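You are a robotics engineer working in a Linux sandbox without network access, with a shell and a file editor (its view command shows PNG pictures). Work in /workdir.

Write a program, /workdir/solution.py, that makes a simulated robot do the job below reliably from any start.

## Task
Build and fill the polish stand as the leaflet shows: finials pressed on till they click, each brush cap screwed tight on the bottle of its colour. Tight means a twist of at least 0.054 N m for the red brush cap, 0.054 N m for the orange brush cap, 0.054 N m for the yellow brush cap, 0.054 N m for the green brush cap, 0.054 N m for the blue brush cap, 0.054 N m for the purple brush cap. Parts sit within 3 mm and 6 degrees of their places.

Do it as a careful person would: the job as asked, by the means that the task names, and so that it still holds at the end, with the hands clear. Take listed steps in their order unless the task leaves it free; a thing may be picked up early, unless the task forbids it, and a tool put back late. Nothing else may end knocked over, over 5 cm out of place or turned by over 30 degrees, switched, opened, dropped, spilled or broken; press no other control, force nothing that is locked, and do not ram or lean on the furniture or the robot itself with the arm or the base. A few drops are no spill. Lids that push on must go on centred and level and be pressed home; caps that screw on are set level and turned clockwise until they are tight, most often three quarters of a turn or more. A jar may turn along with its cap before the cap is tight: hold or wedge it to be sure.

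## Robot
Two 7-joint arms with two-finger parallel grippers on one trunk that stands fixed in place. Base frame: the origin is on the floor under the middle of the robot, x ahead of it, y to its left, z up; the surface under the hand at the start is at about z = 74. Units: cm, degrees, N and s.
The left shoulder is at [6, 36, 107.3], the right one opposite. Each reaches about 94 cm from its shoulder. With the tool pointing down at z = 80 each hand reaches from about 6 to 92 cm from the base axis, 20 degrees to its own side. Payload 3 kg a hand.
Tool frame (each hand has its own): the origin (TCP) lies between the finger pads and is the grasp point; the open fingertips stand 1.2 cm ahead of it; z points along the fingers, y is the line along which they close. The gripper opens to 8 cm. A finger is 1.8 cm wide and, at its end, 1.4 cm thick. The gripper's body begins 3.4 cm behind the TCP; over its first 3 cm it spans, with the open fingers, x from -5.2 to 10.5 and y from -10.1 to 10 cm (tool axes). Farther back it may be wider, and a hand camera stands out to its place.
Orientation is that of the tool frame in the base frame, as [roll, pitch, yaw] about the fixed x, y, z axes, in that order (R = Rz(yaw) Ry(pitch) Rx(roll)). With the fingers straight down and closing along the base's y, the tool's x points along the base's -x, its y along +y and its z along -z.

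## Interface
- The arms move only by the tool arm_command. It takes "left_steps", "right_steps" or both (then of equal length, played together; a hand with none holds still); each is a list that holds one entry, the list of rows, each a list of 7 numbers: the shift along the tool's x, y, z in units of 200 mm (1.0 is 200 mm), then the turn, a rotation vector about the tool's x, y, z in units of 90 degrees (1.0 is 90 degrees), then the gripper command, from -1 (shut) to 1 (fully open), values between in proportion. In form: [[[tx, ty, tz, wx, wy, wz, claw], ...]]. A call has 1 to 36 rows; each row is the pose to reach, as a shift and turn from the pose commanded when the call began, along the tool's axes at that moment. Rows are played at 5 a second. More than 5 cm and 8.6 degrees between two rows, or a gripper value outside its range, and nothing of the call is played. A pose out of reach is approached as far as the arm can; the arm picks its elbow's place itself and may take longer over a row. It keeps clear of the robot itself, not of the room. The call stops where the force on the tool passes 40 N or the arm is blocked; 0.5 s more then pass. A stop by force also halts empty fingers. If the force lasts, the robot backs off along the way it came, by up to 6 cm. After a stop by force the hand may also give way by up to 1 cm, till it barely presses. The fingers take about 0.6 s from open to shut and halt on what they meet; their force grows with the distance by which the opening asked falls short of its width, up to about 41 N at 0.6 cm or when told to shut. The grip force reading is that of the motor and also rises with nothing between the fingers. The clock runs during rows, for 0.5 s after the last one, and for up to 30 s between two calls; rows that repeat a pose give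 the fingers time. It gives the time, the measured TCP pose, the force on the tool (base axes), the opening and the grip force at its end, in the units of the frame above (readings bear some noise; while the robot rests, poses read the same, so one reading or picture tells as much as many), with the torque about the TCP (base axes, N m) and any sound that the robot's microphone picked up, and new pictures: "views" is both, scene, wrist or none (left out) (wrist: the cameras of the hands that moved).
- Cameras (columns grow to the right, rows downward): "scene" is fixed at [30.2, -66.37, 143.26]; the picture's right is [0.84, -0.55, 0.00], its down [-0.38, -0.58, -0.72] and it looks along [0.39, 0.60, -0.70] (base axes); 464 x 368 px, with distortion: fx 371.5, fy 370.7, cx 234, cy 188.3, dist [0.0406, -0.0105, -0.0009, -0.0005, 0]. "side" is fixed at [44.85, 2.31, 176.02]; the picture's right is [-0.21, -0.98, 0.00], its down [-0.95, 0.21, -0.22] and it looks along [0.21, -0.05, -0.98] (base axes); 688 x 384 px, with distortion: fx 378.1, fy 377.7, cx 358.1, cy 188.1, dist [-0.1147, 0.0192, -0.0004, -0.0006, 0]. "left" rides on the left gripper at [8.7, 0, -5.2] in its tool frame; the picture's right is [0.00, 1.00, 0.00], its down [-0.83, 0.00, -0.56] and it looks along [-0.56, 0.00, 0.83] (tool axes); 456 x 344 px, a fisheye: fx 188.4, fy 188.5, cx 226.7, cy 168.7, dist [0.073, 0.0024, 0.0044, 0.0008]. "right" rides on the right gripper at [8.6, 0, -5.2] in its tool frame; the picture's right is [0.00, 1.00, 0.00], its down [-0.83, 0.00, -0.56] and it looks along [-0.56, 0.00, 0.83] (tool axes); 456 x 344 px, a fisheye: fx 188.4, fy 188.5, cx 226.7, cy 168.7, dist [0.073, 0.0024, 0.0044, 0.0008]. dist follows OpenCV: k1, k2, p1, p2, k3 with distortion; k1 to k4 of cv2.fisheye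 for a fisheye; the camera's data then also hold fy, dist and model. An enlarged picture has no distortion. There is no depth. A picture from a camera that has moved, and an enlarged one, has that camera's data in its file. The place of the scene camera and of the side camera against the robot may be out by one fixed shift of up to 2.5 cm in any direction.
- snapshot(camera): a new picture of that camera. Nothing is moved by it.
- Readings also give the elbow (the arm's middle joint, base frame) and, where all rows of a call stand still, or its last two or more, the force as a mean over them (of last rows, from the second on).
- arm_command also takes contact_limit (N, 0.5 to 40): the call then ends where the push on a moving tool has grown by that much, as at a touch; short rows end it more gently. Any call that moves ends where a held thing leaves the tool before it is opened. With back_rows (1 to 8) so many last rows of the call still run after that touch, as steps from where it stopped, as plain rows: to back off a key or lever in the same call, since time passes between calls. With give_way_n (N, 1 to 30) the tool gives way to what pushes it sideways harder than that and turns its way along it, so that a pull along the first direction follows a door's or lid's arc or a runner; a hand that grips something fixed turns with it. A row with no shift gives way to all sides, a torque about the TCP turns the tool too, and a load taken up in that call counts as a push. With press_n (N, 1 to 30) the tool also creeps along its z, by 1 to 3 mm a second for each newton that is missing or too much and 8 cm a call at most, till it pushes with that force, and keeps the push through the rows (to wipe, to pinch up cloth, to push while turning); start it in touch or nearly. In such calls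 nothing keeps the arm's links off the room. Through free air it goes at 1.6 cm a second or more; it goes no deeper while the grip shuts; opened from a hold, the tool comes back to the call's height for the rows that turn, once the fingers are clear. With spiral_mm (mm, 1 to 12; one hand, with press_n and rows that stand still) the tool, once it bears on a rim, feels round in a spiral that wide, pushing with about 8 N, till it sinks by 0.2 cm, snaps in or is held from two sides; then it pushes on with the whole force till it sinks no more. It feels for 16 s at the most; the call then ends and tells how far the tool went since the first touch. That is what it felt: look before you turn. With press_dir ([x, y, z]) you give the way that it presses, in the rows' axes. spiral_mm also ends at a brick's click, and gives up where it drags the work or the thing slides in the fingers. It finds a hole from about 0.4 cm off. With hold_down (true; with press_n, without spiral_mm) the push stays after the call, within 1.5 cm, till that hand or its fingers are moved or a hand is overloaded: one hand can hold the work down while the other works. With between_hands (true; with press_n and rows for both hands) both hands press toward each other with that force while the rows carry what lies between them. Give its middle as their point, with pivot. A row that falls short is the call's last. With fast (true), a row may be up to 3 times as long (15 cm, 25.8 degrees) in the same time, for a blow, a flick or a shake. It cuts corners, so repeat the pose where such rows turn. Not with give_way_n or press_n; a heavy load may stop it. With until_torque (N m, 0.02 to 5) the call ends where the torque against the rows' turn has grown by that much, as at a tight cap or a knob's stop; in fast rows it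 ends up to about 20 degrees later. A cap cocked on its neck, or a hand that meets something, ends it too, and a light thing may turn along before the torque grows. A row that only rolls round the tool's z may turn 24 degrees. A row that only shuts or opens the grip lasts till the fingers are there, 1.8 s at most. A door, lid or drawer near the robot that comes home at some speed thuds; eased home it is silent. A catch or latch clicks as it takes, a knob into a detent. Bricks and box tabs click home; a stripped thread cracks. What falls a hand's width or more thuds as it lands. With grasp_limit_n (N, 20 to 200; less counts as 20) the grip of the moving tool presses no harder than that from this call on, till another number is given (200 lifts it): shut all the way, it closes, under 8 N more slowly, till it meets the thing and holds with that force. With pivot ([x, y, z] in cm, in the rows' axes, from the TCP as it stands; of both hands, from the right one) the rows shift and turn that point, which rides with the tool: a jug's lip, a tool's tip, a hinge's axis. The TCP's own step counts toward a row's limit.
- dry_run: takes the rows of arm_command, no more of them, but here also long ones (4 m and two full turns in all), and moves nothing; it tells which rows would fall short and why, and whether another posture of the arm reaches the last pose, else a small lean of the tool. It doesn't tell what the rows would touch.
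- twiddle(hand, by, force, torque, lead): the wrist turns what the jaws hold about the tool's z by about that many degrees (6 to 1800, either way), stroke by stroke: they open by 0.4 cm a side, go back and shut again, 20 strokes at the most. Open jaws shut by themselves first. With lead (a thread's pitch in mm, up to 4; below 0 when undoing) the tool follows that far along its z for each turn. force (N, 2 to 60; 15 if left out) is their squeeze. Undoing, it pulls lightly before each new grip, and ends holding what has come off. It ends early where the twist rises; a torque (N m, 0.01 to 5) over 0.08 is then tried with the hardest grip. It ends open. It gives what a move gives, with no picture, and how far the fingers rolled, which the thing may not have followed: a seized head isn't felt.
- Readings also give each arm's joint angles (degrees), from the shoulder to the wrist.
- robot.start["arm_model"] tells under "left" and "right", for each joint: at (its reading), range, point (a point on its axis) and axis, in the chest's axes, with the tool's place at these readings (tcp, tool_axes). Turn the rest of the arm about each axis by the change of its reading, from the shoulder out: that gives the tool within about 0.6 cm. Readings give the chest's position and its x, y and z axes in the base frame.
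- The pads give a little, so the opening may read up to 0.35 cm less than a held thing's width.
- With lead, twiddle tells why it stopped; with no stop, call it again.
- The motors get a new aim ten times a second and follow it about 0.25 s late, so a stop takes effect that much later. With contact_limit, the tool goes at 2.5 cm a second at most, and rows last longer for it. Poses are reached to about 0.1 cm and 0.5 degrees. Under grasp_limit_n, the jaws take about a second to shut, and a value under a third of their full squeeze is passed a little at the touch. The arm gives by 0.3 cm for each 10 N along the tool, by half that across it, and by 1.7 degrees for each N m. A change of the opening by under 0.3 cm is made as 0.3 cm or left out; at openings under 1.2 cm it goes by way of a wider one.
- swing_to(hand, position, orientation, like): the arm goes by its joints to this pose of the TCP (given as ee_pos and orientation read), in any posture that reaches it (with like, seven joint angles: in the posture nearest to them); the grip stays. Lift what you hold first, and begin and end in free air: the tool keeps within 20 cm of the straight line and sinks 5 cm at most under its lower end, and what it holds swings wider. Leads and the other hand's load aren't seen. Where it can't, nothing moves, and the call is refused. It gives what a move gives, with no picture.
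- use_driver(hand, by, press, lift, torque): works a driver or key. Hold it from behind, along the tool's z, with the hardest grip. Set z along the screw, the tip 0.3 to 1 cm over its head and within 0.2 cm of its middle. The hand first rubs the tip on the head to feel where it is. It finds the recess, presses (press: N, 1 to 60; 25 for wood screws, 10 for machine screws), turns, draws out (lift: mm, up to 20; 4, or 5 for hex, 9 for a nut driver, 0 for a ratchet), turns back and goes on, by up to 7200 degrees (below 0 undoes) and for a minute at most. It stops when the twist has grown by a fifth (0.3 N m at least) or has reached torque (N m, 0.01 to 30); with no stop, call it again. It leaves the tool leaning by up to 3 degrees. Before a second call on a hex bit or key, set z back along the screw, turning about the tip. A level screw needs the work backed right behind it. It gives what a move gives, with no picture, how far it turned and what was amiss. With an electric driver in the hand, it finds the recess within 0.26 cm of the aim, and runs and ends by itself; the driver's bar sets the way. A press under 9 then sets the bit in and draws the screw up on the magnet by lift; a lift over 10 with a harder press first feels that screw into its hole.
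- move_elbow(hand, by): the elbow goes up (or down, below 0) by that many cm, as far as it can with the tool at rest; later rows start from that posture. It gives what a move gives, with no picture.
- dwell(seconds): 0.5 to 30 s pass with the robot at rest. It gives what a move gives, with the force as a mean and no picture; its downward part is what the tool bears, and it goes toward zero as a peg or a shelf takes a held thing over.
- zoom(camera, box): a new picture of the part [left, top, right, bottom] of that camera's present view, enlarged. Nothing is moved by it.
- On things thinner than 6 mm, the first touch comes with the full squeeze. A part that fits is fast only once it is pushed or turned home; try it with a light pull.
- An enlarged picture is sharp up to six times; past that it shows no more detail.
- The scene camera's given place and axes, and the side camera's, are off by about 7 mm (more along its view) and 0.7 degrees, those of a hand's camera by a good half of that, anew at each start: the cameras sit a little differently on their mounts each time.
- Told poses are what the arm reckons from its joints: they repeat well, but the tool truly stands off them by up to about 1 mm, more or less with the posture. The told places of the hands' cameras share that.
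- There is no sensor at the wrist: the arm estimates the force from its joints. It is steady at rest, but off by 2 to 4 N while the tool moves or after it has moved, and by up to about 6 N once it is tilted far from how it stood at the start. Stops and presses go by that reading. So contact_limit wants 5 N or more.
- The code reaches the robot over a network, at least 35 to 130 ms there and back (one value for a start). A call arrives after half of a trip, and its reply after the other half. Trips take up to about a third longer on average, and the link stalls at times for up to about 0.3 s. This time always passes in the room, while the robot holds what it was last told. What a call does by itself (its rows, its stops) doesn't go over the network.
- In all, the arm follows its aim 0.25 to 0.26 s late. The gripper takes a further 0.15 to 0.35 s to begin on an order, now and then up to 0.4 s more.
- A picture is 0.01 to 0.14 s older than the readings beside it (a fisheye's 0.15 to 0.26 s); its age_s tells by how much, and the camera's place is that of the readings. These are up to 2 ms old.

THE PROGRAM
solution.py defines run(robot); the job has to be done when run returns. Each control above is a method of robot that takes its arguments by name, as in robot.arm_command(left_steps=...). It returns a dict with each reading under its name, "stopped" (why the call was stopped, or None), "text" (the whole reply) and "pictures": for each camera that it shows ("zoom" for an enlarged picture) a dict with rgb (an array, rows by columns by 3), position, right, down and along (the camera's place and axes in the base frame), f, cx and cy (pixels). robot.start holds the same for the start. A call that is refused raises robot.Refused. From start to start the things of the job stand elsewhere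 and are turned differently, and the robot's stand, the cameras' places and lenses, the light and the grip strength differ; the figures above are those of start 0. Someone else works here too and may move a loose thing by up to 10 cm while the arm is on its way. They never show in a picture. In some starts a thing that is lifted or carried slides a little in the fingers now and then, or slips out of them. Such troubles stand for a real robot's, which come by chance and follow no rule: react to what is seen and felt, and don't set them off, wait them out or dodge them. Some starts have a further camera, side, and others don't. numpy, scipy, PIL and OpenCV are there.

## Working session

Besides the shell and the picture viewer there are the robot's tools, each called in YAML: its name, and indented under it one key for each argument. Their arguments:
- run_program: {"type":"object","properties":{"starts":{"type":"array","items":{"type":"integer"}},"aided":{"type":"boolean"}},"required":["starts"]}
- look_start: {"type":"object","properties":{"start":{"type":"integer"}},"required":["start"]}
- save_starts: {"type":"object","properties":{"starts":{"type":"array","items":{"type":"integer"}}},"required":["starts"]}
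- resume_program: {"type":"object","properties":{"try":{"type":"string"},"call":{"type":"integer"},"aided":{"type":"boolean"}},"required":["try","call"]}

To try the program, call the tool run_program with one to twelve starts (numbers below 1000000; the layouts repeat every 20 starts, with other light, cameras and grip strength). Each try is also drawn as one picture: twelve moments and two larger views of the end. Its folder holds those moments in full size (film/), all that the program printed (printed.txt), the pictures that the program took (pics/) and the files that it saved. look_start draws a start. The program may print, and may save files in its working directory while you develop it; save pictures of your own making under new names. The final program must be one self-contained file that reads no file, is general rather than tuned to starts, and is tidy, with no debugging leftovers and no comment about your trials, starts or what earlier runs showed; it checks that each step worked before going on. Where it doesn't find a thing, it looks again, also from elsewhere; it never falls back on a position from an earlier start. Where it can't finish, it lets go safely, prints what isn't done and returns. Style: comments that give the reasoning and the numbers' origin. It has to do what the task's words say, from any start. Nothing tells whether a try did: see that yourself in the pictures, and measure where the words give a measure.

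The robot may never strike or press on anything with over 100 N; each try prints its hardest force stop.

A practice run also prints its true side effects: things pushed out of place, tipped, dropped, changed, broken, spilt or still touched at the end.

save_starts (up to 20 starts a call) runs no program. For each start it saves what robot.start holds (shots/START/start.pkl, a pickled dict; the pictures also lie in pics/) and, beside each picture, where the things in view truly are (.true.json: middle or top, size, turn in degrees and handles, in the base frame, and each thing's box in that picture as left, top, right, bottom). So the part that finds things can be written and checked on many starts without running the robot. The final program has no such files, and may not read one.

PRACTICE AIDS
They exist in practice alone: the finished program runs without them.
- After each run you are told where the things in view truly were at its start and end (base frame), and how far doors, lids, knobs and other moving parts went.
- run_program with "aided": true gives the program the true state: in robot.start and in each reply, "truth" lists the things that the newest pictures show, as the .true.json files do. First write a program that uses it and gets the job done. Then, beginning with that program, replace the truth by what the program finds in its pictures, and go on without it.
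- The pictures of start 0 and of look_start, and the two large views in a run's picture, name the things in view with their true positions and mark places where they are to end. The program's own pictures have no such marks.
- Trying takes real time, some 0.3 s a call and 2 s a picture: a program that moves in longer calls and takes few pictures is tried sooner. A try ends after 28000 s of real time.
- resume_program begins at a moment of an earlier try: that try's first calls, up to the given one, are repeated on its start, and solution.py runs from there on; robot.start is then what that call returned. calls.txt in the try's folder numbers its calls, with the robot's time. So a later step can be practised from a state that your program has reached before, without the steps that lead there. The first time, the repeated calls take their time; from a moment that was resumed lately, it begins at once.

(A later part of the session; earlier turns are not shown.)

```bash
cd /workdir && ls && wc -l src/*.py && cat build.py && cat dev/lg.sh && cat dev/full.py && cat dev/hook.py
```

```text
build.py
dev
mont.py
pics
reach.py
runs
shots
solution.py
src
src_bak_0730
src_old1
start0
tr.py
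v
   70 src/a_geometry.py
  154 src/b_shapes.py
  103 src/c_parts.py
  159 src/d_vision.py
  172 src/e_search.py
  256 src/f_arm.py
   88 src/g_plan.py
  235 src/h_scene.py
  328 src/i_job.py
  181 src/j_steps.py
 1746 total
import sys,glob,base64,zlib
"build.py final | build.py dev [experiment.py [state.pkl]]"
src=''.join(open(f).read() for f in sorted(glob.glob('/workdir/src/[a-z]*_*.py')))
if sys.argv[1]!='final':
    src+=open('/workdir/dev/hook.py').read()
    if len(sys.argv)>3: src+='\nSTATE=%r\n'%base64.b64encode(zlib.compress(open(sys.argv[3],'rb').read()))
    if len(sys.argv)>2: src+=open(sys.argv[2]).read()
else: src=src.rstrip()+'\n'
compile(src,'solution.py','exec'); open('/workdir/solution.py','w').write(src)
#!/bin/bash
# lg.sh RUN PATTERN BEFORE AFTER : log lines round the first match
grep -m${5:-1} -B$3 -A$4 -E "$2" /workdir/runs/$1/log.txt | sed -e 's/hardest press of base, trunk or arm so far/HP/' -e "s/{'contact_limit': \([0-9]*\)}/c\1/" -e 's/  */ /g' | cut -c1-${W:-170}
_run=run
_persist=Job.persist
def persist(s,thing,place):
    save(s,'%02d'%len(glob.glob('st_*.pkl'))); log('==== STEP',thing.name,'cpu %.0f'%time.process_time())
    if thing is s.riser: dump(s)
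    return _persist(s,thing,place)
Job.persist=persist
import glob
def run(robot):
    try: _run(Spy(robot))
    except Exception: print(traceback.format_exc()[-1500:])

# ======== dev hooks ========
import pickle, base64, zlib, time, traceback
np.set_printoptions(precision=2,suppress=True,linewidth=170)
def vec(T): return np.r_[T[:3,3],turn_of(T)]
LOG=open('log.txt','w'); NP=[0]; NC=[0]
def log(*a): print(*a,file=LOG,flush=True)
def note(*a): log('  >',*[('%.2f'%x if isinstance(x,float) else x[:40] if isinstance(x,str) else x) for x in a])
_print=print
def print(*a,**k):
    _print(*a,**k)
    if 'file' not in k: _print('##',*a,file=LOG,flush=True)
STD=('time_s','left_','right_','chest','left joints','right joints')
class Spy:
    def __init__(s,r): s.r=r; s.start=r.start; s.Refused=r.Refused
    def __getattr__(s,n):
        f=getattr(s.r,n)
        def g(**k):
            NC[0]+=1
            try: r=f(**k)
            except Exception as e: log(NC[0],'EXC',n,str(e)[:300]); raise
            if n in('zoom','snapshot'):
                NP[0]+=1; p=list(r['pictures'].values())[0]
                if SAVE: pickle.dump(p,open('p%03d.pkl'%NP[0],'wb'))
                return r
            h='left' if 'left_steps' in k or k.get('hand')=='left' else 'right'
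            extra=[l for l in r['text'].split('\n') if not l.startswith(STD)]
            o={a:b for a,b in k.items() if not a.endswith('steps')}
            if h+'_ee_pos' in r: log(NC[0],'%.0f'%r['time_s'],h[0],'' if n=='arm_command' else n,len(k[h+'_steps'][0]) if h+'_steps' in k else '',o or '',r[h+'_ee_pos'],r[h+'_orientation'],*([ 'q',np.round(r[h+'_joint angles']).astype(int),'e',r[h+'_elbow']] if JOINTS else []),'F',r[h+'_contact_force'],'g',r[h+'_finger_gap'],r[h+'_grip_force'],' | '.join(extra).replace('the force on the tool changed by as much as was asked; the commanded pose now lies on the row\'s line, as far along as the tool got','TOUCH'))
            else: log(NC[0],n,r['text'])
            return r
        return g
SAVE=True; JOINTS=False
_pic=Arm.picture
def pic(s,box):
    v=_pic(s,box); v.n=NP[0]; return v
Arm.picture=pic
def overlay(v,subjects,things,reach=2.5):
    g=v.image**(1/GAMMA); im=np.ascontiguousarray(np.clip(g[:,:,::-1]*(135/np.percentile(g,75)),0,255).astype(np.uint8))
    for t in subjects:
        P,tg,w=v.edges(t,things)
        if not len(P): continue
        _,off,d=v.match(P,tg,reach)
        for a,o,dd in zip(v.project(P),off,d): cv2.circle(im,tuple(np.round(a*16).astype(int)),12,(0,255,0) if dd>0 and abs(o)<reach*.6 else (0,0,255),-1,cv2.LINE_AA,4)
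    cv2.putText(im,str(v.n),(4,16),0,.55,(255,255,255)); return im
_measure=Scene.measure
def measure(s,arm,views,subjects,*a,**k):
    before={t:t.T.copy() for t in subjects}; grip=arm.grip if arm.held else None
    if SAVE: pickle.dump((state(s),arm.side,[(v.n,v.sag,arm.gap) for v in views],[s.all.index(t) for t in subjects if t in s.all]),open('m%03d.pkl'%views[-1].n,'wb'))
    r=_measure(s,arm,views,subjects,*a,**k)
    log('   measure',[v.n for v in views],'sag',vec(inv(arm.told)@arm.tool)[2:5],*['%s %.2f/%d %s'%(t.name,*r[t],(vec(arm.grip@inv(grip)) if t is arm.held else vec(inv(before[t])@t.T)[[0,1,5]])) for t in subjects])
    for v in views: cv2.imwrite('o%03d.jpg'%v.n,overlay(v,subjects,s.things))
    return r
Scene.measure=measure
def state(j):
    return dict(things=[(t.T,j.all.index(t.base) if t.base else None) for t in j.all],
      arms=[{k:(j.all.index(v) if k=='held' and v else {a:(b if a!='rgb' else b.shape) for a,b in v.items()} if k=='lens' else {a:b for a,b in v.items() if a not in('pictures','arm_model','truth','text')} if k=='reading' else v) for k,v in a.__dict__.items() if k!='robot'} for a in j.arms],
      extra={k:v for k,v in j.__dict__.items() if isinstance(v,(int,float,str,bool))})
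def restore(robot,st):
    class R: start=None
    j=Job.__new__(Job); init=Arm.__init__; Arm.__init__=lambda s,r,side:None; Job.__init__(j,robot); Arm.__init__=init
    for t,(T,b) in zip(j.all,st['things']): t.T=T; t.base=None if b is None else j.all[b]
    for a,d in zip(j.arms,st['arms']):
        a.clicks=0; a.__dict__.update(d); a.robot=robot; a.held=None if d['held'] is None else j.all[d['held']]; a.lens=dict(d['lens'],rgb=np.zeros(d['lens']['rgb']))
    j.__dict__.update(st['extra']); return j
def save(j,name):
    pickle.dump(state(j),open('st_%s.pkl'%name,'wb')); log('== saved',name,'call',NC[0])
def resumed(robot): return restore(Spy(robot),pickle.loads(zlib.decompress(base64.b64decode(STATE))))
def dump(j):
    for t in j.all: log('  ',t.name,None if t.T is None else (t.T[:3,3].round(2),round(yaw_of(t.T),1)))
```

```bash
cd /workdir && cat src/i_job.py
```

```text
# ----------------------------------------------------------------------------------------------
# Taking things and setting them down.
# ----------------------------------------------------------------------------------------------


class Place(collections.namedtuple("Place", "base seat depth")):
    """Where a thing is to go: its base (None for the table), its pose on that, and how far it has
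    to be lowered from the first touch."""

    @property
    def T(self):
        return self.seat if self.base is None else self.base.T @ self.seat

    def tool(self, arm, height):
        """The tool pose that holds the arm's load this high over its seat."""
        return shift(z=height) @ self.T @ inv(arm.grip)

    def misfit(self, thing):
        """How far the worst corner of a thing is over or under its seat."""
        return abs(thing.corners() - thing.corners(self.T))[:, 2].max()


SEATED = 0.3  # the task's 3 mm
NUDGES = ((0, 0), (0, 0), (0.08, 0), (-0.08, 0), (0, 0.08), (0, -0.08))  # about the parts' play


class Hands(Scene):

    def obstacles(self, thing):
        return Obstacles([other for other in self.things if other is not thing])

    def stand(self):
        """The parts that make up the stand's frame so far."""
        return [self.slab] + [t for t in self.riders(self.slab) if t.kind in ("riser", "bar")]

    def confirm(self, arm, thing):
        """Looks whether a thing is where it is thought to be, and measures it there."""
        views = [arm.look(thing.corners(), 25)]
        evidence, T = weigh(views, thing, self.things, near(thing, thing.T))
        note("confirm", thing.name, evidence, vec(inv(thing.T) @ T))
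        if evidence < PRESENT:
            thing.tried.clear()  # no grasp is to blame
            raise Missing(thing)
        self.move_to(thing, T)
        self.measure(arm, views, [thing])

    def approach(self, arm, thing, grasp):
        """Brings the open fingers round a thing, after a last look at it from just above."""
        self.use(arm).set_gap(grasp.width + OPEN_BY)
        aside = shift(0, -14, 7) if thing is self.sign else np.eye(4)  # seen edge on, it shows too little
        arm.travel(arm.within_reach(shift(z=6) @ thing.T @ aside @ grasp.pose), self.things)
        self.confirm(arm, thing)
        arm.go(shift(z=3.5) @ thing.T @ grasp.pose, 1.0, rest=0, contact_limit=10)
        arm.go(thing.T @ grasp.pose, 0.4, rest=2, contact_limit=10)

    def grab(self, arm, thing, grasp):
        arm.set_gap(0)
        if abs(arm.gap - grasp.width) > min(0.4, grasp.width / 2):
            raise Missing(thing, "is not between the fingers")

    def pick(self, thing, move):
        arm, grasp = move.arm, move.grasp
        note("plan", thing.name, move.arm.side, vec(move.grasp.pose), move.cost)
        thing.tried[arm, move.index] += 1
        self.approach(arm, thing, grasp)
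        self.grab(arm, thing, grasp)
        # While it still stands on its base its height is known, which makes this the best moment
        # to measure how it lies in the fingers.
        self.measure(arm, [arm.look(thing.corners())], [thing])
        arm.held, arm.grip, thing.base = thing, inv(arm.tool) @ thing.T, None
        note("grip", vec(arm.grip @ grasp.pose))
        arm.go(shift(z=5.5) @ arm.sag @ arm.aim, 0.8)  # that clears a bottle, known or not

    def look_at_load(self, arm, also=()):
        """Takes pictures of the load and finds out whether it has slid or swung between the pads.
        The sign is edge on to its own hand's camera, so the other hand looks as well."""
        thing = arm.held
        views = [arm.look([*thing.corners(), *also])]
        tool, things = views[0].tool, self.things
        if thing is self.sign:
            views.append(self.other(arm).look(thing.corners(), 25))
            things.append(types.SimpleNamespace(T=tool, shape=views[0].hand))  # it hides a part

        def between_pads(trial):
            return Freedom(tool, (0.3, 0.05, 0.3, 0.4, 4, 0.4), [trial])

        def weighed(slides):
            down = -unit(tool[2, :3] * (1, 0, 1))  # the way that its weight draws it along the pads
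            starts = [tool @ pose(aside * np.cross(Y, down) + drop * down) @ turn(swing * Y) @ arm.grip
                      for aside, drop, swing in slides]
            return weigh(views, thing, things, starts, between_pads, (0.25, 0.18, 0.12, 0.08))

        evidence, T = weighed([(0, 0, 0)])
        note("in hand", evidence, vec(inv(tool) @ T @ inv(arm.grip)))
        if evidence < 0.85:
            slides = grid(spread(-1, 1, 0.5), spread(-1, 2.5, 0.5), (0, -3, 3, -7, 7, -12, 12))
            evidence, T = weighed(sorted(slides, key=lambda s: norm(s / (1, 1, 12))))
            note("slid?", evidence, vec(inv(tool) @ T @ inv(arm.grip)))
        if evidence < PRESENT:
            raise Setback(f"the {thing.name} has shifted in the fingers")
        # A small difference is more likely the fit's own error, which the next fit keeps down.
        if abs(thing.corners(T) - thing.corners(tool @ arm.grip)).max() > 0.15:
            arm.grip, thing.T = inv(tool) @ T, T
        return views[0]

    def aim_at(self, arm, place):
        """Measures the load and the place in the same pictures, so that the camera's own errors
        fall out of the difference."""
        thing = arm.held
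        mouth = grid((-1.5, 1.5), (-1.5, 1.5), place.depth + thing.shape.corners()[..., 2].min())
        views, bases = [self.look_at_load(arm, apply(place.T, mouth))], []
        if place.base is not None:
            bases = [place.base]
            if place.base not in (self.rack, self.holder):
                bases = list(dict.fromkeys(self.stand() + bases))
            views.insert(0, arm.look(bases[0].corners()))
            self.measure(arm, views, bases, (0.5, 0.3, 0.2))
        support = self.measure(arm, views, bases + [thing] * (thing is not self.sign))
        if bases and share_found({base: support[base] for base in bases}) < 0.55:  # 0.75 and up is usual
            raise Missing(bases[0])

    def lower(self, arm, place, nudge):
        """Lowers the load into its place: gently at the rim, more firmly once it is guided."""
        def tool(height):
            return shift(*nudge) @ place.tool(arm, height)

        arm.go(tool(place.depth + 0.4), 0.3, rest=2)
        note("hover", vec(inv(place.T) @ arm.held.T))
        stopped = arm.line(tool(max(place.depth - 0.6, 0)), 0.1, contact_limit=8)
        note("entry", vec(inv(place.T) @ arm.held.T), stopped)
        for _ in range(3):
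            if 0.15 < arm.held.T[2, 3] - place.T[2, 3] < place.depth - 0.4:
                arm.line(tool(0), 0.25, contact_limit=18)
                note("deep", vec(inv(place.T) @ arm.held.T))

    def slot_in(self, arm, place):
        """The slot is only 0.1 wider and longer than the sign, which also hides it. So the corner
        under the hand goes in first, well inside the slot's length; it is drawn against the
        slot's end, and then the other corner is let down."""
        grasp = inv(arm.grip)

        def tool(depth, inward, lean):
            return place.T @ shift(0, across, place.depth - depth) @ on_corner(grasp, lean, inward) @ grasp

        for across in (0, -0.07, 0.07, -0.14, 0.14, -0.21, 0.21):
            arm.go(tool(-0.6, 0.8, 7), 0.3, rest=2)
            stopped = arm.line(tool(0.8, 0.8, 7), 0.12, contact_limit=8)
            note("peck", across, vec(inv(tool(0.8, 0.8, 7) @ arm.grip) @ arm.held.T), stopped)
            if arm.tool[2, 3] < tool(0.5, 0.8, 7)[2, 3]:
                # Drawing 0.6 too far keeps the corner at the end; the sign gives way in the pads.
                # Turning back 2.2 degrees too far then makes up for that at the hand's height.
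                arm.go(tool(0.8, -0.6, 7), 0.2)
                for lean in (5, 3, 1, -1, -2.2):
                    arm.go(tool(0.8, -0.6, lean), 0.15, rest=0)
                note("level", vec(inv(place.T) @ arm.held.T))
                arm.line(tool(place.depth, -0.6, -2.2), 0.15, rest=2, contact_limit=10)
                note("down", vec(inv(place.T) @ arm.held.T))
                break

    def watch(self, arm, place):
        """Sets a hand where it sees the face of the sign at a place: over the caps, but under the
        other hand, and with 4 cm to spare for that arm's moves."""
        obstacles = Obstacles(self.things)
        for distance, tilt, angle in itertools.product((32, 40, 50), (25, 38, 10), (30, 45, 60)):
            T = arm.facing(apply(place.T, 12 * Z), distance, yaw_of(place.T) + 90 - angle * arm.sign, tilt)
            if hand_cost(arm, T, arm.gap, obstacles) < 3 and arm.room(T, obstacles, arm.gap) > 2.9:
                if arm.can_reach([T, shift(y=-4 * arm.sign) @ T]):
                    return arm.travel(T, self.things)

    def suited(self, arm, place):
        """The place with its seat turned as suits the hand that holds the load, or None."""
        spin, cost = best_spin(arm, arm.held, place.T, inv(arm.grip), arm.gap + LET_GO_BY, self.obstacles(arm.held))
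        return place._replace(seat=place.seat @ spin) if cost < math.inf else None

    def put(self, arm, place):
        """Brings the load to its place and lets it go there, once it is seen to be down."""
        thing = self.use(arm).held
        for nudge in NUDGES:
            place = self.suited(arm, place)
            if place is None:
                raise Setback(f"the {thing.name} cannot be set down as it is held")
            arm.travel(place.tool(arm, place.depth + 1.5), self.things)
            if thing is self.sign:
                self.watch(self.other(arm), place)
            self.aim_at(arm, place)
            if thing is self.sign:
                self.slot_in(arm, place)
            else:
                self.lower(arm, place, nudge)
            if arm.held.T[2, 3] - place.T[2, 3] < 0.7:  # it may only have given way in the pads
                self.look_at_load(arm)
                note("misfit", place.misfit(thing))
                if place.misfit(thing) < SEATED + 0.1:
                    arm.held, thing.T, thing.base = None, place.T, place.base
                    return self.let_go(arm)
            arm.go(shift(z=place.depth + 1.5 - thing.T[2, 3] + place.T[2, 3]) @ arm.tool, 0.4, rest=3)
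        raise Setback(f"the {thing.name} does not go in")

    def let_go(self, arm):
        arm.held = None
        arm.set_gap(arm.gap + LET_GO_BY)
        arm.go(shift(z=5) @ arm.sag @ arm.aim, 1.0, rest=3)

    def is_seated(self, views, thing, T):
        """Whether a thing shows at this pose on the stand. Its hole or post leaves it no way
        sideways, so that what offset there is tells its height."""
        def rising(trial):
            return Freedom(T, (0.04, 0.04, 0.5, 0.3, 1.0, 0.3), [trial])

        evidence, seen = weigh(views, thing, self.things, [T], rising, (0.3, 0.2, 0.12))
        note("seated", thing.name, evidence, vec(inv(T) @ seen))
        return evidence > PRESENT and abs(thing.corners(seen) - thing.corners(T)).max() < SEATED

    def check_seat(self, arm, thing):
        views = [arm.look(thing.corners(), 40)]
        self.measure(arm, views, [t for t in self.stand() if t is not thing], (0.3, 0.2, 0.12, 0.08))
        return self.is_seated(views, thing, thing.T)

    def spare_spots(self, thing):
        """Where a thing can be left for a while, the handiest first."""
        if thing is self.sign:
            return [Place(self.holder, shift(z=HOLDER_FLOOR), HOLDER_HEIGHT - HOLDER_FLOOR)]
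        others = [other for other in self.things if other is not thing]
        if thing.kind == "cap" and self.rack.T is not None:
            spots = [Place(self.rack, shift(RACK_PITCH * (k - 2.5), 0, RACK_HEIGHT), STEM) for k in range(6)]
            spots = [s for s in spots if all(norm((s.T - t.T)[:3, 3]) > 2 for t in others if t.kind == "cap")]
        else:
            obstacles = Obstacles(others)
            spots = [Place(None, shift(x, y, TABLE) @ turn(90 * Z), 0) for x, y in grid(spread(42, 78, 4), spread(-48, 32, 4))]
            spots = [s for s in spots if obstacles.room(thing.shape, shift(z=3) @ s.T) > 2.9
                     and np.linalg.norm(obstacles.cloud[:, :2] - s.T[:2, 3], axis=1).min() > 6]
        return sorted(spots, key=lambda s: norm(s.T[:2, 3] - (54, 0)))

    def feasible(self, arm, tools):
        """Whether the arm gets to these poses, coming from above and leaving that way."""
        if math.inf in map(arm.strain, tools):
            return False
        if all(T[2, 2] < -0.85 for T in tools):  # within 30 degrees of upright, strain is right
            return True
        return self.use(arm).can_reach([shift(z=z) @ T for T in tools for z in (6, 0, 6)])

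    def plan(self, thing, start, end):
        """The easiest move that takes a thing from one pose to another, or None."""
        options = moves(self.arms, thing, start, end, self.things)
        return next((move for move in options if self.feasible(move.arm, move.tools)), None)

    def fetch(self, thing, place):
        """Takes a thing into a hand that can bring it to its place. Gives that arm."""
        if thing.base is self.holder:
            return self.pull_out(thing, place)
        move = self.plan(thing, thing.T, place.T)
        if move is None and (self.relay(thing, place) or self.rake(thing, place)):
            move = self.plan(thing, thing.T, place.T)
        if move is None:
            raise Setback(f"neither hand can bring the {thing.name} to its place")
        self.pick(thing, move)
        return move.arm

    def relay(self, thing, place):
        """Hands a thing on by way of a spot that both arms reach. Tells whether there is one."""
        options = []
        for spot in self.spare_spots(thing)[:8]:
            first = self.plan(thing, thing.T, spot.T)
            second = first and self.plan(thing, spot.T, place.T)
            if second:
                options.append((first.cost + second.cost, first, spot))
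        if options:
            _, move, spot = min(options, key=lambda option: option[0])
            note("relay", thing.name, move.arm.side, vec(spot.seat))
            self.pick(thing, move)
            self.put(move.arm, spot)
        return bool(options)

    def rake(self, block, place):
        """Draws a long block aside with the shut fingertips, where the hand, which is 20 cm wide,
        has no room to grasp it. Tells whether that was of any use."""
        if block.kind not in ("riser", "bar"):
            return False
        obstacles, (_, half_width, half_height) = self.obstacles(block), block.shape.halves[0, :3]
        for pull, tilt, arm, spin in itertools.product(range(2, 9), (0, 12, 25), self.arms, (0, 180)):
            start = block.T @ turn(spin * Z)
            end = start @ shift(y=-pull)
            hook = shift(0, half_width + 1.0, max(0.5, 2 * half_height - 1.5)) @ tool_down(90, tilt) @ shift(z=-1.2)
            tools = [start @ shift(y=0.6) @ hook, end @ hook]
            if (sum(hand_cost(arm, T, 0, obstacles) for T in tools) < math.inf
                    and all(obstacles.room(block.shape, start @ shift(0, -y, 1)) > 0.5 for y in range(1, pull + 1))
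                    and self.plan(block, end, place.T)):
                note("rake", arm.side, pull, tilt)
                self.approach(arm, block, Grasp(inv(block.T) @ tools[0], -OPEN_BY, 0))
                arm.go(tools[1], 0.4, rest=2, contact_limit=15)
                block.T = end
                self.let_go(arm)
                return True
        return False

    def pull_out(self, sign, place):
        """Takes the sign out of its holder. The fingers have to lie along its faces, which leaves
        a far sign out of reach. But a hand that leans toward the robot reaches farther, the more so
        with its fingers wide open: the far one tips the sign and its light holder toward the hand.
        The holder settles back as the sign comes out."""
        def leaning(lean):
            short = min(SIGN_HELD * math.sin(math.radians(lean)), 3.2)  # open fingers span 4 each way
            met = sign.T @ shift(z=SIGN_HELD) @ turn(lean * X) @ shift(0, -short, -SIGN_HELD)
            for move in moves(self.arms, sign, met, place.T, self.things):
                yield move.cost + 2 * (lean > 0) + (lean / 10) ** 2, lean, short, move

        for _, lean, short, move in heapq.merge(*map(leaning, range(0, 37, 3))):
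            in_slot = [place.T @ on_corner(move.grasp.pose, angle) @ move.grasp.pose for angle in (8, -4)]
            if self.feasible(move.arm, move.tools + in_slot):
                break
        else:
            raise Setback("neither hand can bring the sign to its place")
        arm, grasp = move.arm, move.grasp
        note("plan", arm.side, lean, vec(grasp.pose), move.cost)
        sign.tried[arm, move.index] += 1
        self.approach(arm, sign, Grasp(inv(sign.T) @ move.tools[0], grasp.width + 2 * short, 0))
        edge = shift(0, -self.holder.shape.halves[0, 1], -HOLDER_FLOOR)
        for angle in range(lean + 1):  # no further than it takes to keep it within reach
            tipped = sign.T @ edge @ turn(angle * X) @ inv(edge)
            if arm.strain(tipped @ grasp.pose) <= arm.strain(move.tools[0]):
                break
        arm.go(tipped @ grasp.pose, 0.3)
        for gap in np.arange(arm.gap - 1, 1.2, -1):  # by steps, so that it is not flung over
            arm.set_gap(gap)
        self.grab(arm, sign, grasp)
        arm.held, arm.grip, sign.base = sign, inv(grasp.pose), None
        arm.go(tipped @ shift(z=5.5) @ grasp.pose, 0.4)
        return arm
```

```bash
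cd /workdir && cat src/j_steps.py src/h_scene.py
```

```text
# ----------------------------------------------------------------------------------------------
# The job.
# ----------------------------------------------------------------------------------------------

CAP_RESTS, CAP_TIGHT = 4.08, 3.63  # the height of a cap's rim over its bottle's foot
TWIST = 0.14  # N m; 0.054 is asked for, and the wrist's reading wavers by up to 0.06
LEAD = 3  # mm a turn: a cap sinks by 0.45 cm in the turn and a half that it takes
ATTEMPTS = 6


class Job(Hands):

    def steps(self):
        """The leaflet's steps in their order: each part and its place. A place is worked out only
        when its turn has come, since a bar may have gone on either way round."""
        slab, (front_bar, back_bar) = self.slab, self.bars
        yield self.riser, Place(slab, shift(0, POST_Y, SLAB_HEIGHT), POST_TOP - SLAB_HEIGHT)
        yield front_bar, Place(slab, shift(0, PIN_Y, SLAB_HEIGHT), PIN_TOP - SLAB_HEIGHT)
        level = SLAB_HEIGHT + RISER_HEIGHT
        yield back_bar, Place(slab, shift(0, POST_Y, level), POST_TOP - level)
        level += BAR_HEIGHT + 0.1  # a finial comes to rest 0.1 short of its click
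        for finial, x in zip(self.finials, (-POST_X, POST_X)):
            yield finial, Place(slab, shift(x, POST_Y, level), POST_TOP - level)
        for bar, row in ((back_bar, BACK_ROW), (front_bar, FRONT_ROW)):
            for colour, x in zip(row, (-WELL_PITCH, 0, WELL_PITCH)):
                yield self.bottles[colour], Place(bar, shift(x * np.sign(bar.T[:3, 0] @ slab.T[:3, 0])), BAR_HEIGHT)
        # The front row first: a hand that turns there would strike the caps of the back row.
        for colour in ("orange", "red", "yellow", "green", "purple", "blue"):
            yield self.caps[colour], Place(self.bottles[colour], shift(z=CAP_RESTS), NECK_TOP + STEM - CAP_RESTS)
        yield self.sign, Place(slab, shift(0, SLOT_Y, SLAB_HEIGHT - SLOT_DEPTH), SLOT_DEPTH)

    def upright_over(self, thing, grasp, gap):
        """The arm that best stands over a round thing like this, and the grasp turned for it."""
        obstacles = self.obstacles(thing)
        options = []
        for arm in self.arms:
            spin, cost = best_spin(arm, thing, thing.T, grasp, gap, obstacles)
            options.append((cost + norm((arm.tool - thing.T)[:2, 3]) / 100, arm, spin @ grasp))
        cost, arm, grasp = min(options, key=lambda option: option[0])
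        if cost == math.inf:
            raise Setback(f"no hand can stand upright over the {thing.name}")
        return self.use(arm), grasp

    def press_home(self, finial):
        """Presses a finial down with the shut fingertips till it clicks, which takes about 20 N.
        The arm gives way by about 0.4 cm for each 10 N, so each step adds about 5 N."""
        def clicked():
            return sum(arm.clicks for arm in self.arms) > self.finials.index(finial)

        arm, grasp = self.upright_over(finial, shift(z=FINIAL_HEIGHT + 1.2) @ DOWN, 0)
        arm.travel(shift(z=3) @ finial.T @ grasp, self.things)
        arm.set_gap(0)
        for depth in np.arange(0, 2.5, 0.2):
            if clicked() or arm.force[2] > 30:
                break
            arm.line(shift(z=-depth) @ finial.T @ grasp, 0.3)
        arm.go(shift(z=5) @ finial.T @ grasp, 0.8)
        if not clicked():
            raise Setback("the finial did not click")
        finial.T = shift(z=-0.1) @ finial.T

    def tighten(self, cap):
        """Screws down a cap that rests on its bottle's thread. The square well holds the bottle."""
        grasp = min(grasps("cap"), key=lambda g: g.cost)
        arm, turned = self.upright_over(cap, grasp.pose, grasp.width + OPEN_BY)
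        self.approach(arm, cap, grasp._replace(pose=turned))
        for _ in range(4):  # the last go proves the one before: a tight cap turns no more
            stopped = arm.twiddle(by=720, torque=TWIST, lead=LEAD)
            tight = "twist" in (stopped or "") and arm.reading["fingers rolled"] < 25
            if tight:
                break
        cap.T = cap.base.T @ shift(z=CAP_TIGHT)
        self.let_go(arm)
        if not tight:
            raise Setback(f"the {cap.name} is not tight")
        if not self.check_seat(arm, cap):
            # It has bound part way, so it is cocked: undone, it settles level on the thread.
            self.approach(arm, cap, grasp._replace(pose=inv(cap.T) @ shift(z=-4.8) @ arm.tool))
            arm.twiddle(by=-720, lead=-LEAD)
            cap.T = cap.base.T @ shift(z=CAP_RESTS)
            raise Setback(f"the {cap.name} did not run down its thread")

    def install(self, thing, place):
        """One step of the leaflet, taken up from wherever the last attempt has left it."""
        if thing.base is not place.base:
            arm = next((arm for arm in self.arms if arm.held), None) or self.fetch(thing, place)
            self.put(arm, place)
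            if thing is self.sign:
                arm = self.use(self.other(arm))
                self.watch(arm, place)
            if not self.check_seat(arm, thing):
                thing.base = None
                raise Missing(thing, "does not sit in its place")
        if thing.kind == "finial":
            self.press_home(thing)
        elif thing.kind == "cap":
            self.tighten(thing)

    def set_aside(self, arm):
        """Gets rid of a load: upright on a spare spot if it can, else gently as it hangs."""
        thing = arm.held
        spots = self.spare_spots(thing)
        for spot in [spot for spot in spots[:12] if self.suited(arm, spot)][:1]:
            try:
                return self.put(arm, spot)
            except Setback as setback:
                print(f"Setting the {thing.name} aside: {setback}.")
        if self.use(arm).held:
            free = min(self.spare_spots(self.riser if thing is self.sign else self.bottles["red"]),
                       key=lambda spot: norm((spot.T - thing.T)[:2, 3]))
            arm.travel(pose((*(free.T - thing.T)[:2, 3], TABLE + 4 - thing.corners()[:, 2].min())) @ arm.tool, self.things)
            arm.line(shift(z=-6) @ arm.tool, 0.2, contact_limit=6)
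            self.let_go(arm)
        raise Missing(thing, "had to be put down")

    def recover(self, thing, place, setback):
        """Gets the hands clear after a setback and finds out how things stand now."""
        for arm in self.arms:
            if arm.tool[2, 3] < TABLE + 24:
                if not arm.held:
                    arm.set_gap(arm.gap + LET_GO_BY)
                arm.line(shift(z=4) @ arm.tool, 0.6, rest=3, contact_limit=15)
            if arm.held and not isinstance(setback, Missing):
                if arm.held is self.sign:
                    return  # it stands nowhere but in a slot, so it is best kept in the hand
                self.set_aside(arm)
        lost = setback.thing if isinstance(setback, Missing) else thing

        def found(views):
            if lost is thing and thing.base is None and self.is_seated(views, thing, place.T):
                thing.T, thing.base = place.T, place.base  # it fell into its place
                return True
            return self.find_in(views, lost) if lost.T is None else self.relocate(views, lost)

        views = self.hunt(lost, found)
        note("found", lost.name, vec(lost.T))
        for other in self.things:  # what else is loose may have been moved too
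            if other.base is None and other.kind in ("riser", "bar", "bottle", "finial") and other is not thing:
                if 0 < weigh(views, other, self.things, [other.T])[0] < PRESENT:
                    note("also", other.name, self.relocate(views, other), vec(other.T))

    def persist(self, thing, place):
        """Does a step, looking again and trying anew after each setback."""
        setback = Missing(thing) if thing.T is None else None
        for _ in range(ATTEMPTS):
            try:
                if setback:
                    self.recover(thing, place, setback)
                return self.install(thing, place)
            except Setback as new:
                print(f"Setback at the {thing.name}: {new}.")
                setback = new
        raise setback

    def withdraw(self):
        """Leaves both hands empty and well above the table."""
        for arm in self.arms:
            with contextlib.suppress(Setback):
                if arm.held:
                    self.set_aside(arm)
            with contextlib.suppress(Setback):
                if arm.held:  # there is no way to a free spot: down till it rests on something
                    arm.line(shift(z=TABLE - arm.tool[2, 3]) @ arm.tool, 0.3, contact_limit=6)
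                    self.let_go(arm)
            with contextlib.suppress(Setback):
                arm.line(arm.within_reach(shift(z=max(0, TABLE + 32 - arm.tool[2, 3])) @ arm.tool), 2.0)


def run(robot):
    job = Job(robot)
    done = []
    try:
        job.survey()
        for thing, place in job.steps():
            job.persist(thing, place)
            done.append(thing)
        print("The stand is built and filled.")
    except Setback as setback:
        parts = [job.riser, *job.bars, *job.finials, *job.bottles.values(), *job.caps.values(), job.sign]
        print(f"Giving up: {setback}. Not done: {', '.join(p.name for p in parts if p not in done)}.")
    job.withdraw()

# ----------------------------------------------------------------------------------------------
# Keeping track of where things are.
# ----------------------------------------------------------------------------------------------

FRONT_ROW, BACK_ROW = ("red", "orange", "yellow"), ("green", "blue", "purple")  # from the left
COLOURS = FRONT_ROW + BACK_ROW
WORK_AREA = (36, 102, -66, 50)  # the part of the table that the hands can get at
COARSE = (0.5, 0.3, 0.2, 0.12, 0.08, 0.05)  # reaches for a fit that starts half a cm off

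# The turns to try in a search. Sign and leaflet face the robot more or less.
TURNS = dict(bottle=np.arange(0, 90, 15), finial=[0], knob=[0], board=np.arange(-150, -29, 6),
             leaflet=np.arange(-140, -39, 5))


def seek_standing(views, thing, things, height=TABLE):
    """Looks for a thing that stands at this height. Gives its pose, or None."""
    kind, hidden = thing.kind, 0
    if kind == "cap":
        kind = "knob"
    elif kind == "sign":
        kind, hidden = "board", HOLDER_HEIGHT - HOLDER_FLOOR
    rest = shift(z=0.3) @ turn(-30 * X) if kind == "leaflet" else shift(z=hidden)
    rests = [(shift(z=height) @ rest, TURNS.get(kind, np.arange(-180, 0, 5)))]
    others = [other for other in things if other is not thing]
    T = search(views, Thing(kind, thing.colour), others, rests, WORK_AREA)
    return None if T is None else T @ shift(z=-hidden)


def seek_lying(views, thing, things, height=TABLE):
    """Looks for a thing that has fallen on its side. Gives its pose, or None."""
    centre, half = thing.shape.centres[0], thing.shape.halves[0]
    rest = shift(z=height + half[1]) @ turn(90 * X) @ pose(-centre)
    return search(views, thing, things, [(rest, np.arange(0, 360, 5 if half[0] > 5 else 15))], WORK_AREA)


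class Scene:
    """The things, the two arms, and the looking that keeps the poses true."""

    def __init__(self, robot):
        self.right, self.left = self.arms = Arm(robot, "right"), Arm(robot, "left")
        self.slab, self.leaflet = Thing("slab", "white"), Thing("leaflet", "white")
        self.sign, self.holder, self.rack = Thing("sign", "black"), Thing("holder", None), Thing("rack", None)
        self.riser = Thing("riser", "black")
        self.bars = [Thing("bar", "brown", "well bar") for _ in range(2)]
        self.bottles = {c: Thing("bottle", c, c + " bottle") for c in COLOURS}
        self.caps = {c: Thing("cap", c, c + " cap") for c in COLOURS}
        self.finials = [Thing("finial", "brass") for _ in range(2)]
        # In the order of finding them: big things first, so that no small one is seen in them.
        self.all = [self.slab, self.leaflet, self.sign, self.holder, self.riser, *self.bars,
                    *self.bottles.values(), *self.caps.values(), self.rack, *self.finials]

    @property
    def things(self):
        return [thing for thing in self.all if thing.T is not None]

    def riders(self, base):
        return [rider for thing in self.things if thing.base is base for rider in [thing] + self.riders(thing)]

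    def move_to(self, thing, T):
        motion = T @ inv(thing.T)
        for part in [thing] + self.riders(thing):
            part.T = motion @ part.T

    def other(self, arm):
        return self.left if arm is self.right else self.right

    def use(self, arm):
        """Takes the other arm out of the way, to its own side of the table."""
        other = self.other(arm)
        aside = shift(46, 52 * other.sign, TABLE + 32) @ tool_down()
        if norm(other.told[:3, 3] - aside[:3, 3]) > 2:
            other.travel(aside, self.things)
        return arm

    def overlook(self, arm, y, x=57.7, tilt=0):
        """A wide picture from above, from a height that clears everything on the table."""
        self.use(arm).travel(arm.within_reach(shift(x, y, TABLE + 33) @ tool_down(0, tilt)), self.things)
        return arm.picture(WIDE)

    def circle(self, arm, point, stations):
        """Pictures of a point from several sides: (distance, yaw, tilt) for each."""
        views = []
        for station in stations:
            T = arm.facing(point, *station)
            arm.travel(arm.within_reach(shift(z=max(0, TABLE + 22 - T[2, 3])) @ T), self.things)
            views.append(arm.look(point + grid((-11, 11), (-11, 11), [0])))
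        return views

    def survey(self):
        """Finds everything and works out how the cameras sit on their mounts.

        A mount's error of several mm shifts all that the camera sees in a way that turns with
        the hand, so pictures of the same things from several sides give it away.
        """
        right, left = self.arms
        wide = [self.overlook(right, -50)]
        for y in (-24, -4, 14, -40):
            wide.append(self.overlook(right, y))
            right.table = np.median([view.image[:300] for view in wide], (0, 1, 2))
            if self.find_slab(wide[-1]):
                break
        else:
            raise Setback("the slab is not to be seen")
        mounts = [Freedom(np.eye(4), [0.5] * 6, eye=arm) for arm in self.arms]
        coarse = (1.4, 1.0, 0.7, 0.5, 0.3, 0.2, 0.1)
        views = wide[-1:] + self.circle(right, apply(self.slab.T, 3 * Z),
                                        ((29, 0, 0), (36, 35, 15), (29, 90, -5), (29, -80, -25)))
        trials = []
        for T in (self.slab.T, self.slab.T @ turn(180 * Z)):  # only its posts tell front from back
            self.slab.T, right.error, mounts[0].total = T, np.eye(4), np.zeros(6)
            freedoms = [mounts[0], on_table(self.slab, 1.0)]
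            for count in range(1, len(views) + 1):  # one more side at a time keeps each edge within reach
                support, _ = fit(views[:count], [self.slab], self.things, freedoms, coarse)[self.slab]
            trials.append((support, self.slab.T, right.error, mounts[0].total))
        note("slab", *[t[0] for t in trials])
        _, self.slab.T, right.error, mounts[0].total = max(trials, key=lambda trial: trial[0])

        wide += [self.overlook(left, y) for y in (28, self.slab.T[1, 3] + 16)]
        left.table = np.median([view.image[:300] for view in wide[-2:]], (0, 1, 2))
        fit(wide[-1:], [self.slab], self.things, mounts[1:], coarse)
        wide.append(self.overlook(left, 0, 68, 25))  # the back of the table, for what stands tall
        for thing in self.all:
            self.find_in(wide, thing)
        bottles = [b.T[:3, 3] for b in self.bottles.values() if b.T is not None] or [self.slab.T[:3, 3]]
        views += self.circle(left, np.mean(bottles, 0) + 2 * Z, ((29, 60, -25), (36, -20, 15), (29, -100, -5)))
        views += [view for view in wide if view not in views]
        subjects = [thing for thing in self.things if thing is not self.leaflet]
        freedoms = mounts + [on_table(thing) for thing in subjects]
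        fit(views, subjects, self.things, freedoms, (0.5, 0.35, 0.25))
        freedoms += [Freedom(view.tool, [0.03] * 6, views=[view]) for view in views]  # each posture's sag
        fit(views, subjects, self.things, freedoms, (0.2, 0.12, 0.08, 0.05))
        for thing in self.all:
            if not self.find_in(views, thing) and thing.colour:
                with contextlib.suppress(Missing):  # it is looked for again when its turn has come
                    self.hunt(thing, lambda fresh: self.find_in(fresh, thing))

    def find_slab(self, view):
        def loosely(thing):  # the camera's height and tilt are not known well yet
            return Freedom(pose(thing.T[:3, 3]), (0.5, 0.5, 0.5, 0.5, 0.5, 3), [thing])

        T = search([view], self.slab, [], [(shift(z=TABLE), np.arange(-180, 0, 5))], WORK_AREA, loosely)
        if T is not None:
            self.slab.T = shift(*T[:2, 3], TABLE) @ turn(yaw_of(T) * Z)
        return T is not None

    def find_in(self, views, thing):
        """Looks in these pictures for a thing whose place is not known. Tells whether it now is."""
        if thing.T is None and thing.colour:
            height = dict(cap=RACK_HEIGHT, sign=HOLDER_FLOOR).get(thing.kind, 0)
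            thing.T = seek_standing(views, thing, self.things, TABLE + height)
            if thing is self.sign and thing.T is not None:
                self.holder.T, thing.base = thing.T @ shift(z=-height), self.holder
            if thing.kind == "cap":
                self.find_rack()
        return thing.T is not None

    def find_rack(self):
        """The rack has the table's colour, so it is found by the row of caps that stand in it."""
        caps = list(self.caps.values())
        if all(cap.T is not None and cap.base is None for cap in caps):
            points = np.array([cap.T[:2, 3] for cap in caps])
            along = np.linalg.svd(points - points.mean(0))[2][0]
            self.rack.T = shift(*points.mean(0), TABLE) @ turn(math.degrees(math.atan2(along[1], along[0])) * Z)
            for cap in caps:
                cap.base = self.rack

    def measure(self, arm, views, subjects, reaches=(0.18, 0.12, 0.08, 0.05)):
        """Refits things, and what the hand holds, to pictures taken from about one posture."""
        freedoms = [Freedom(pose(arm.tool[:3, 3]), (0, 0, 0.05, 0.04, 0.04, 0), [arm.held] * bool(arm.held), views)]
        for thing in self.things:
            riders = self.riders(thing)
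            if thing is arm.held:
                thing.T = views[-1].tool @ arm.grip
                freedoms.append(Freedom(views[-1].tool, (0.06, 0.06, 0.06, 0.4, 0.7, 0.4), [thing]))
            elif thing.base is None and any(t in subjects for t in [thing] + riders):
                freedoms.append(on_table(thing, also=riders))
            elif thing in subjects:  # it has only its play on the base
                freedoms.append(on_table(thing, 0.04, 2.0 if thing.kind == "bottle" else 0.1, riders))
        support = fit(views, subjects, self.things, freedoms, reaches)
        arm.sag = views[-1].tool @ inv(arm.told)
        if arm.held:
            arm.grip = inv(views[-1].tool) @ arm.held.T
        return support

    def relocate(self, views, thing):
        """Finds a thing anew in these pictures, and with it all that it stands on or carries.
        Tells whether it was found."""
        root = thing
        while root.base is not None:
            root = root.base
        group = [root] + self.riders(root)
        if len(group) == 1:
            T = seek_standing(views, thing, self.things)
            T = seek_lying(views, thing, self.things) if T is None else T
            thing.T = thing.T if T is None else T
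            return T is not None

        # What stands on top shows best. Where it is found, the group is turned about it till the
        # edges of all fit.
        anchor = max(group, key=lambda t: (t.kind in ("cap", "sign"), t is thing and not self.riders(t),
                                           t.kind == "bottle", t.kind == "bar", t.T[2, 3]))
        T = seek_standing(views, anchor, [t for t in self.things if t not in group], anchor.T[2, 3])
        if T is None:
            return False
        trials = [(0.6, root.T)]  # a true fit finds over 0.75 of the edges
        offset = pose(-anchor.T[:3, 3]) @ root.T
        for angle in range(-60, 61, 5):
            self.move_to(root, pose(T[:3, 3]) @ turn(angle * Z) @ offset)
            support = fit(views, group, self.things, [on_table(root, also=group[1:])], COARSE[:4])
            trials.append((share_found(support), root.T))
        best = max(trials, key=lambda trial: trial[0])
        note("group", root.name, best[0], vec(best[1]))
        self.move_to(root, best[1])
        return best is not trials[0]

    def hunt(self, thing, found):
        """Takes pictures till found(pictures) is true: first round the thing's last place, from
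        three sides, then all over the table. Gives the pictures."""
        free = [arm for arm in self.arms if not arm.held]
        point = np.r_[(self.slab if thing.T is None else thing).T[:2, 3], TABLE + 2]
        nearest = min(free, key=lambda arm: norm(point - arm.shoulder))
        stations = [(nearest, nearest.facing(point, 36, yaw * nearest.sign, tilt))
                    for yaw, tilt in ((0, -10), (-75, -15), (60, -25))]
        stations += [(arm, shift(x, y * arm.sign, TABLE + 33) @ tool_down(0, tilt)) for arm in free
                     for x, y, tilt in ((58, 0, 0), (70, 8, 25), (76, 28, 0), (58, 26, 0), (58, 52, 0), (40, 16, 0))]
        views = []
        for arm, T in stations:
            self.use(arm).travel(arm.within_reach(T), self.things)
            views.append(arm.picture(WIDE))
            if len(views) > 1 and found(views[-3:]):
                return views
        raise Missing(thing, "is nowhere to be seen")
```

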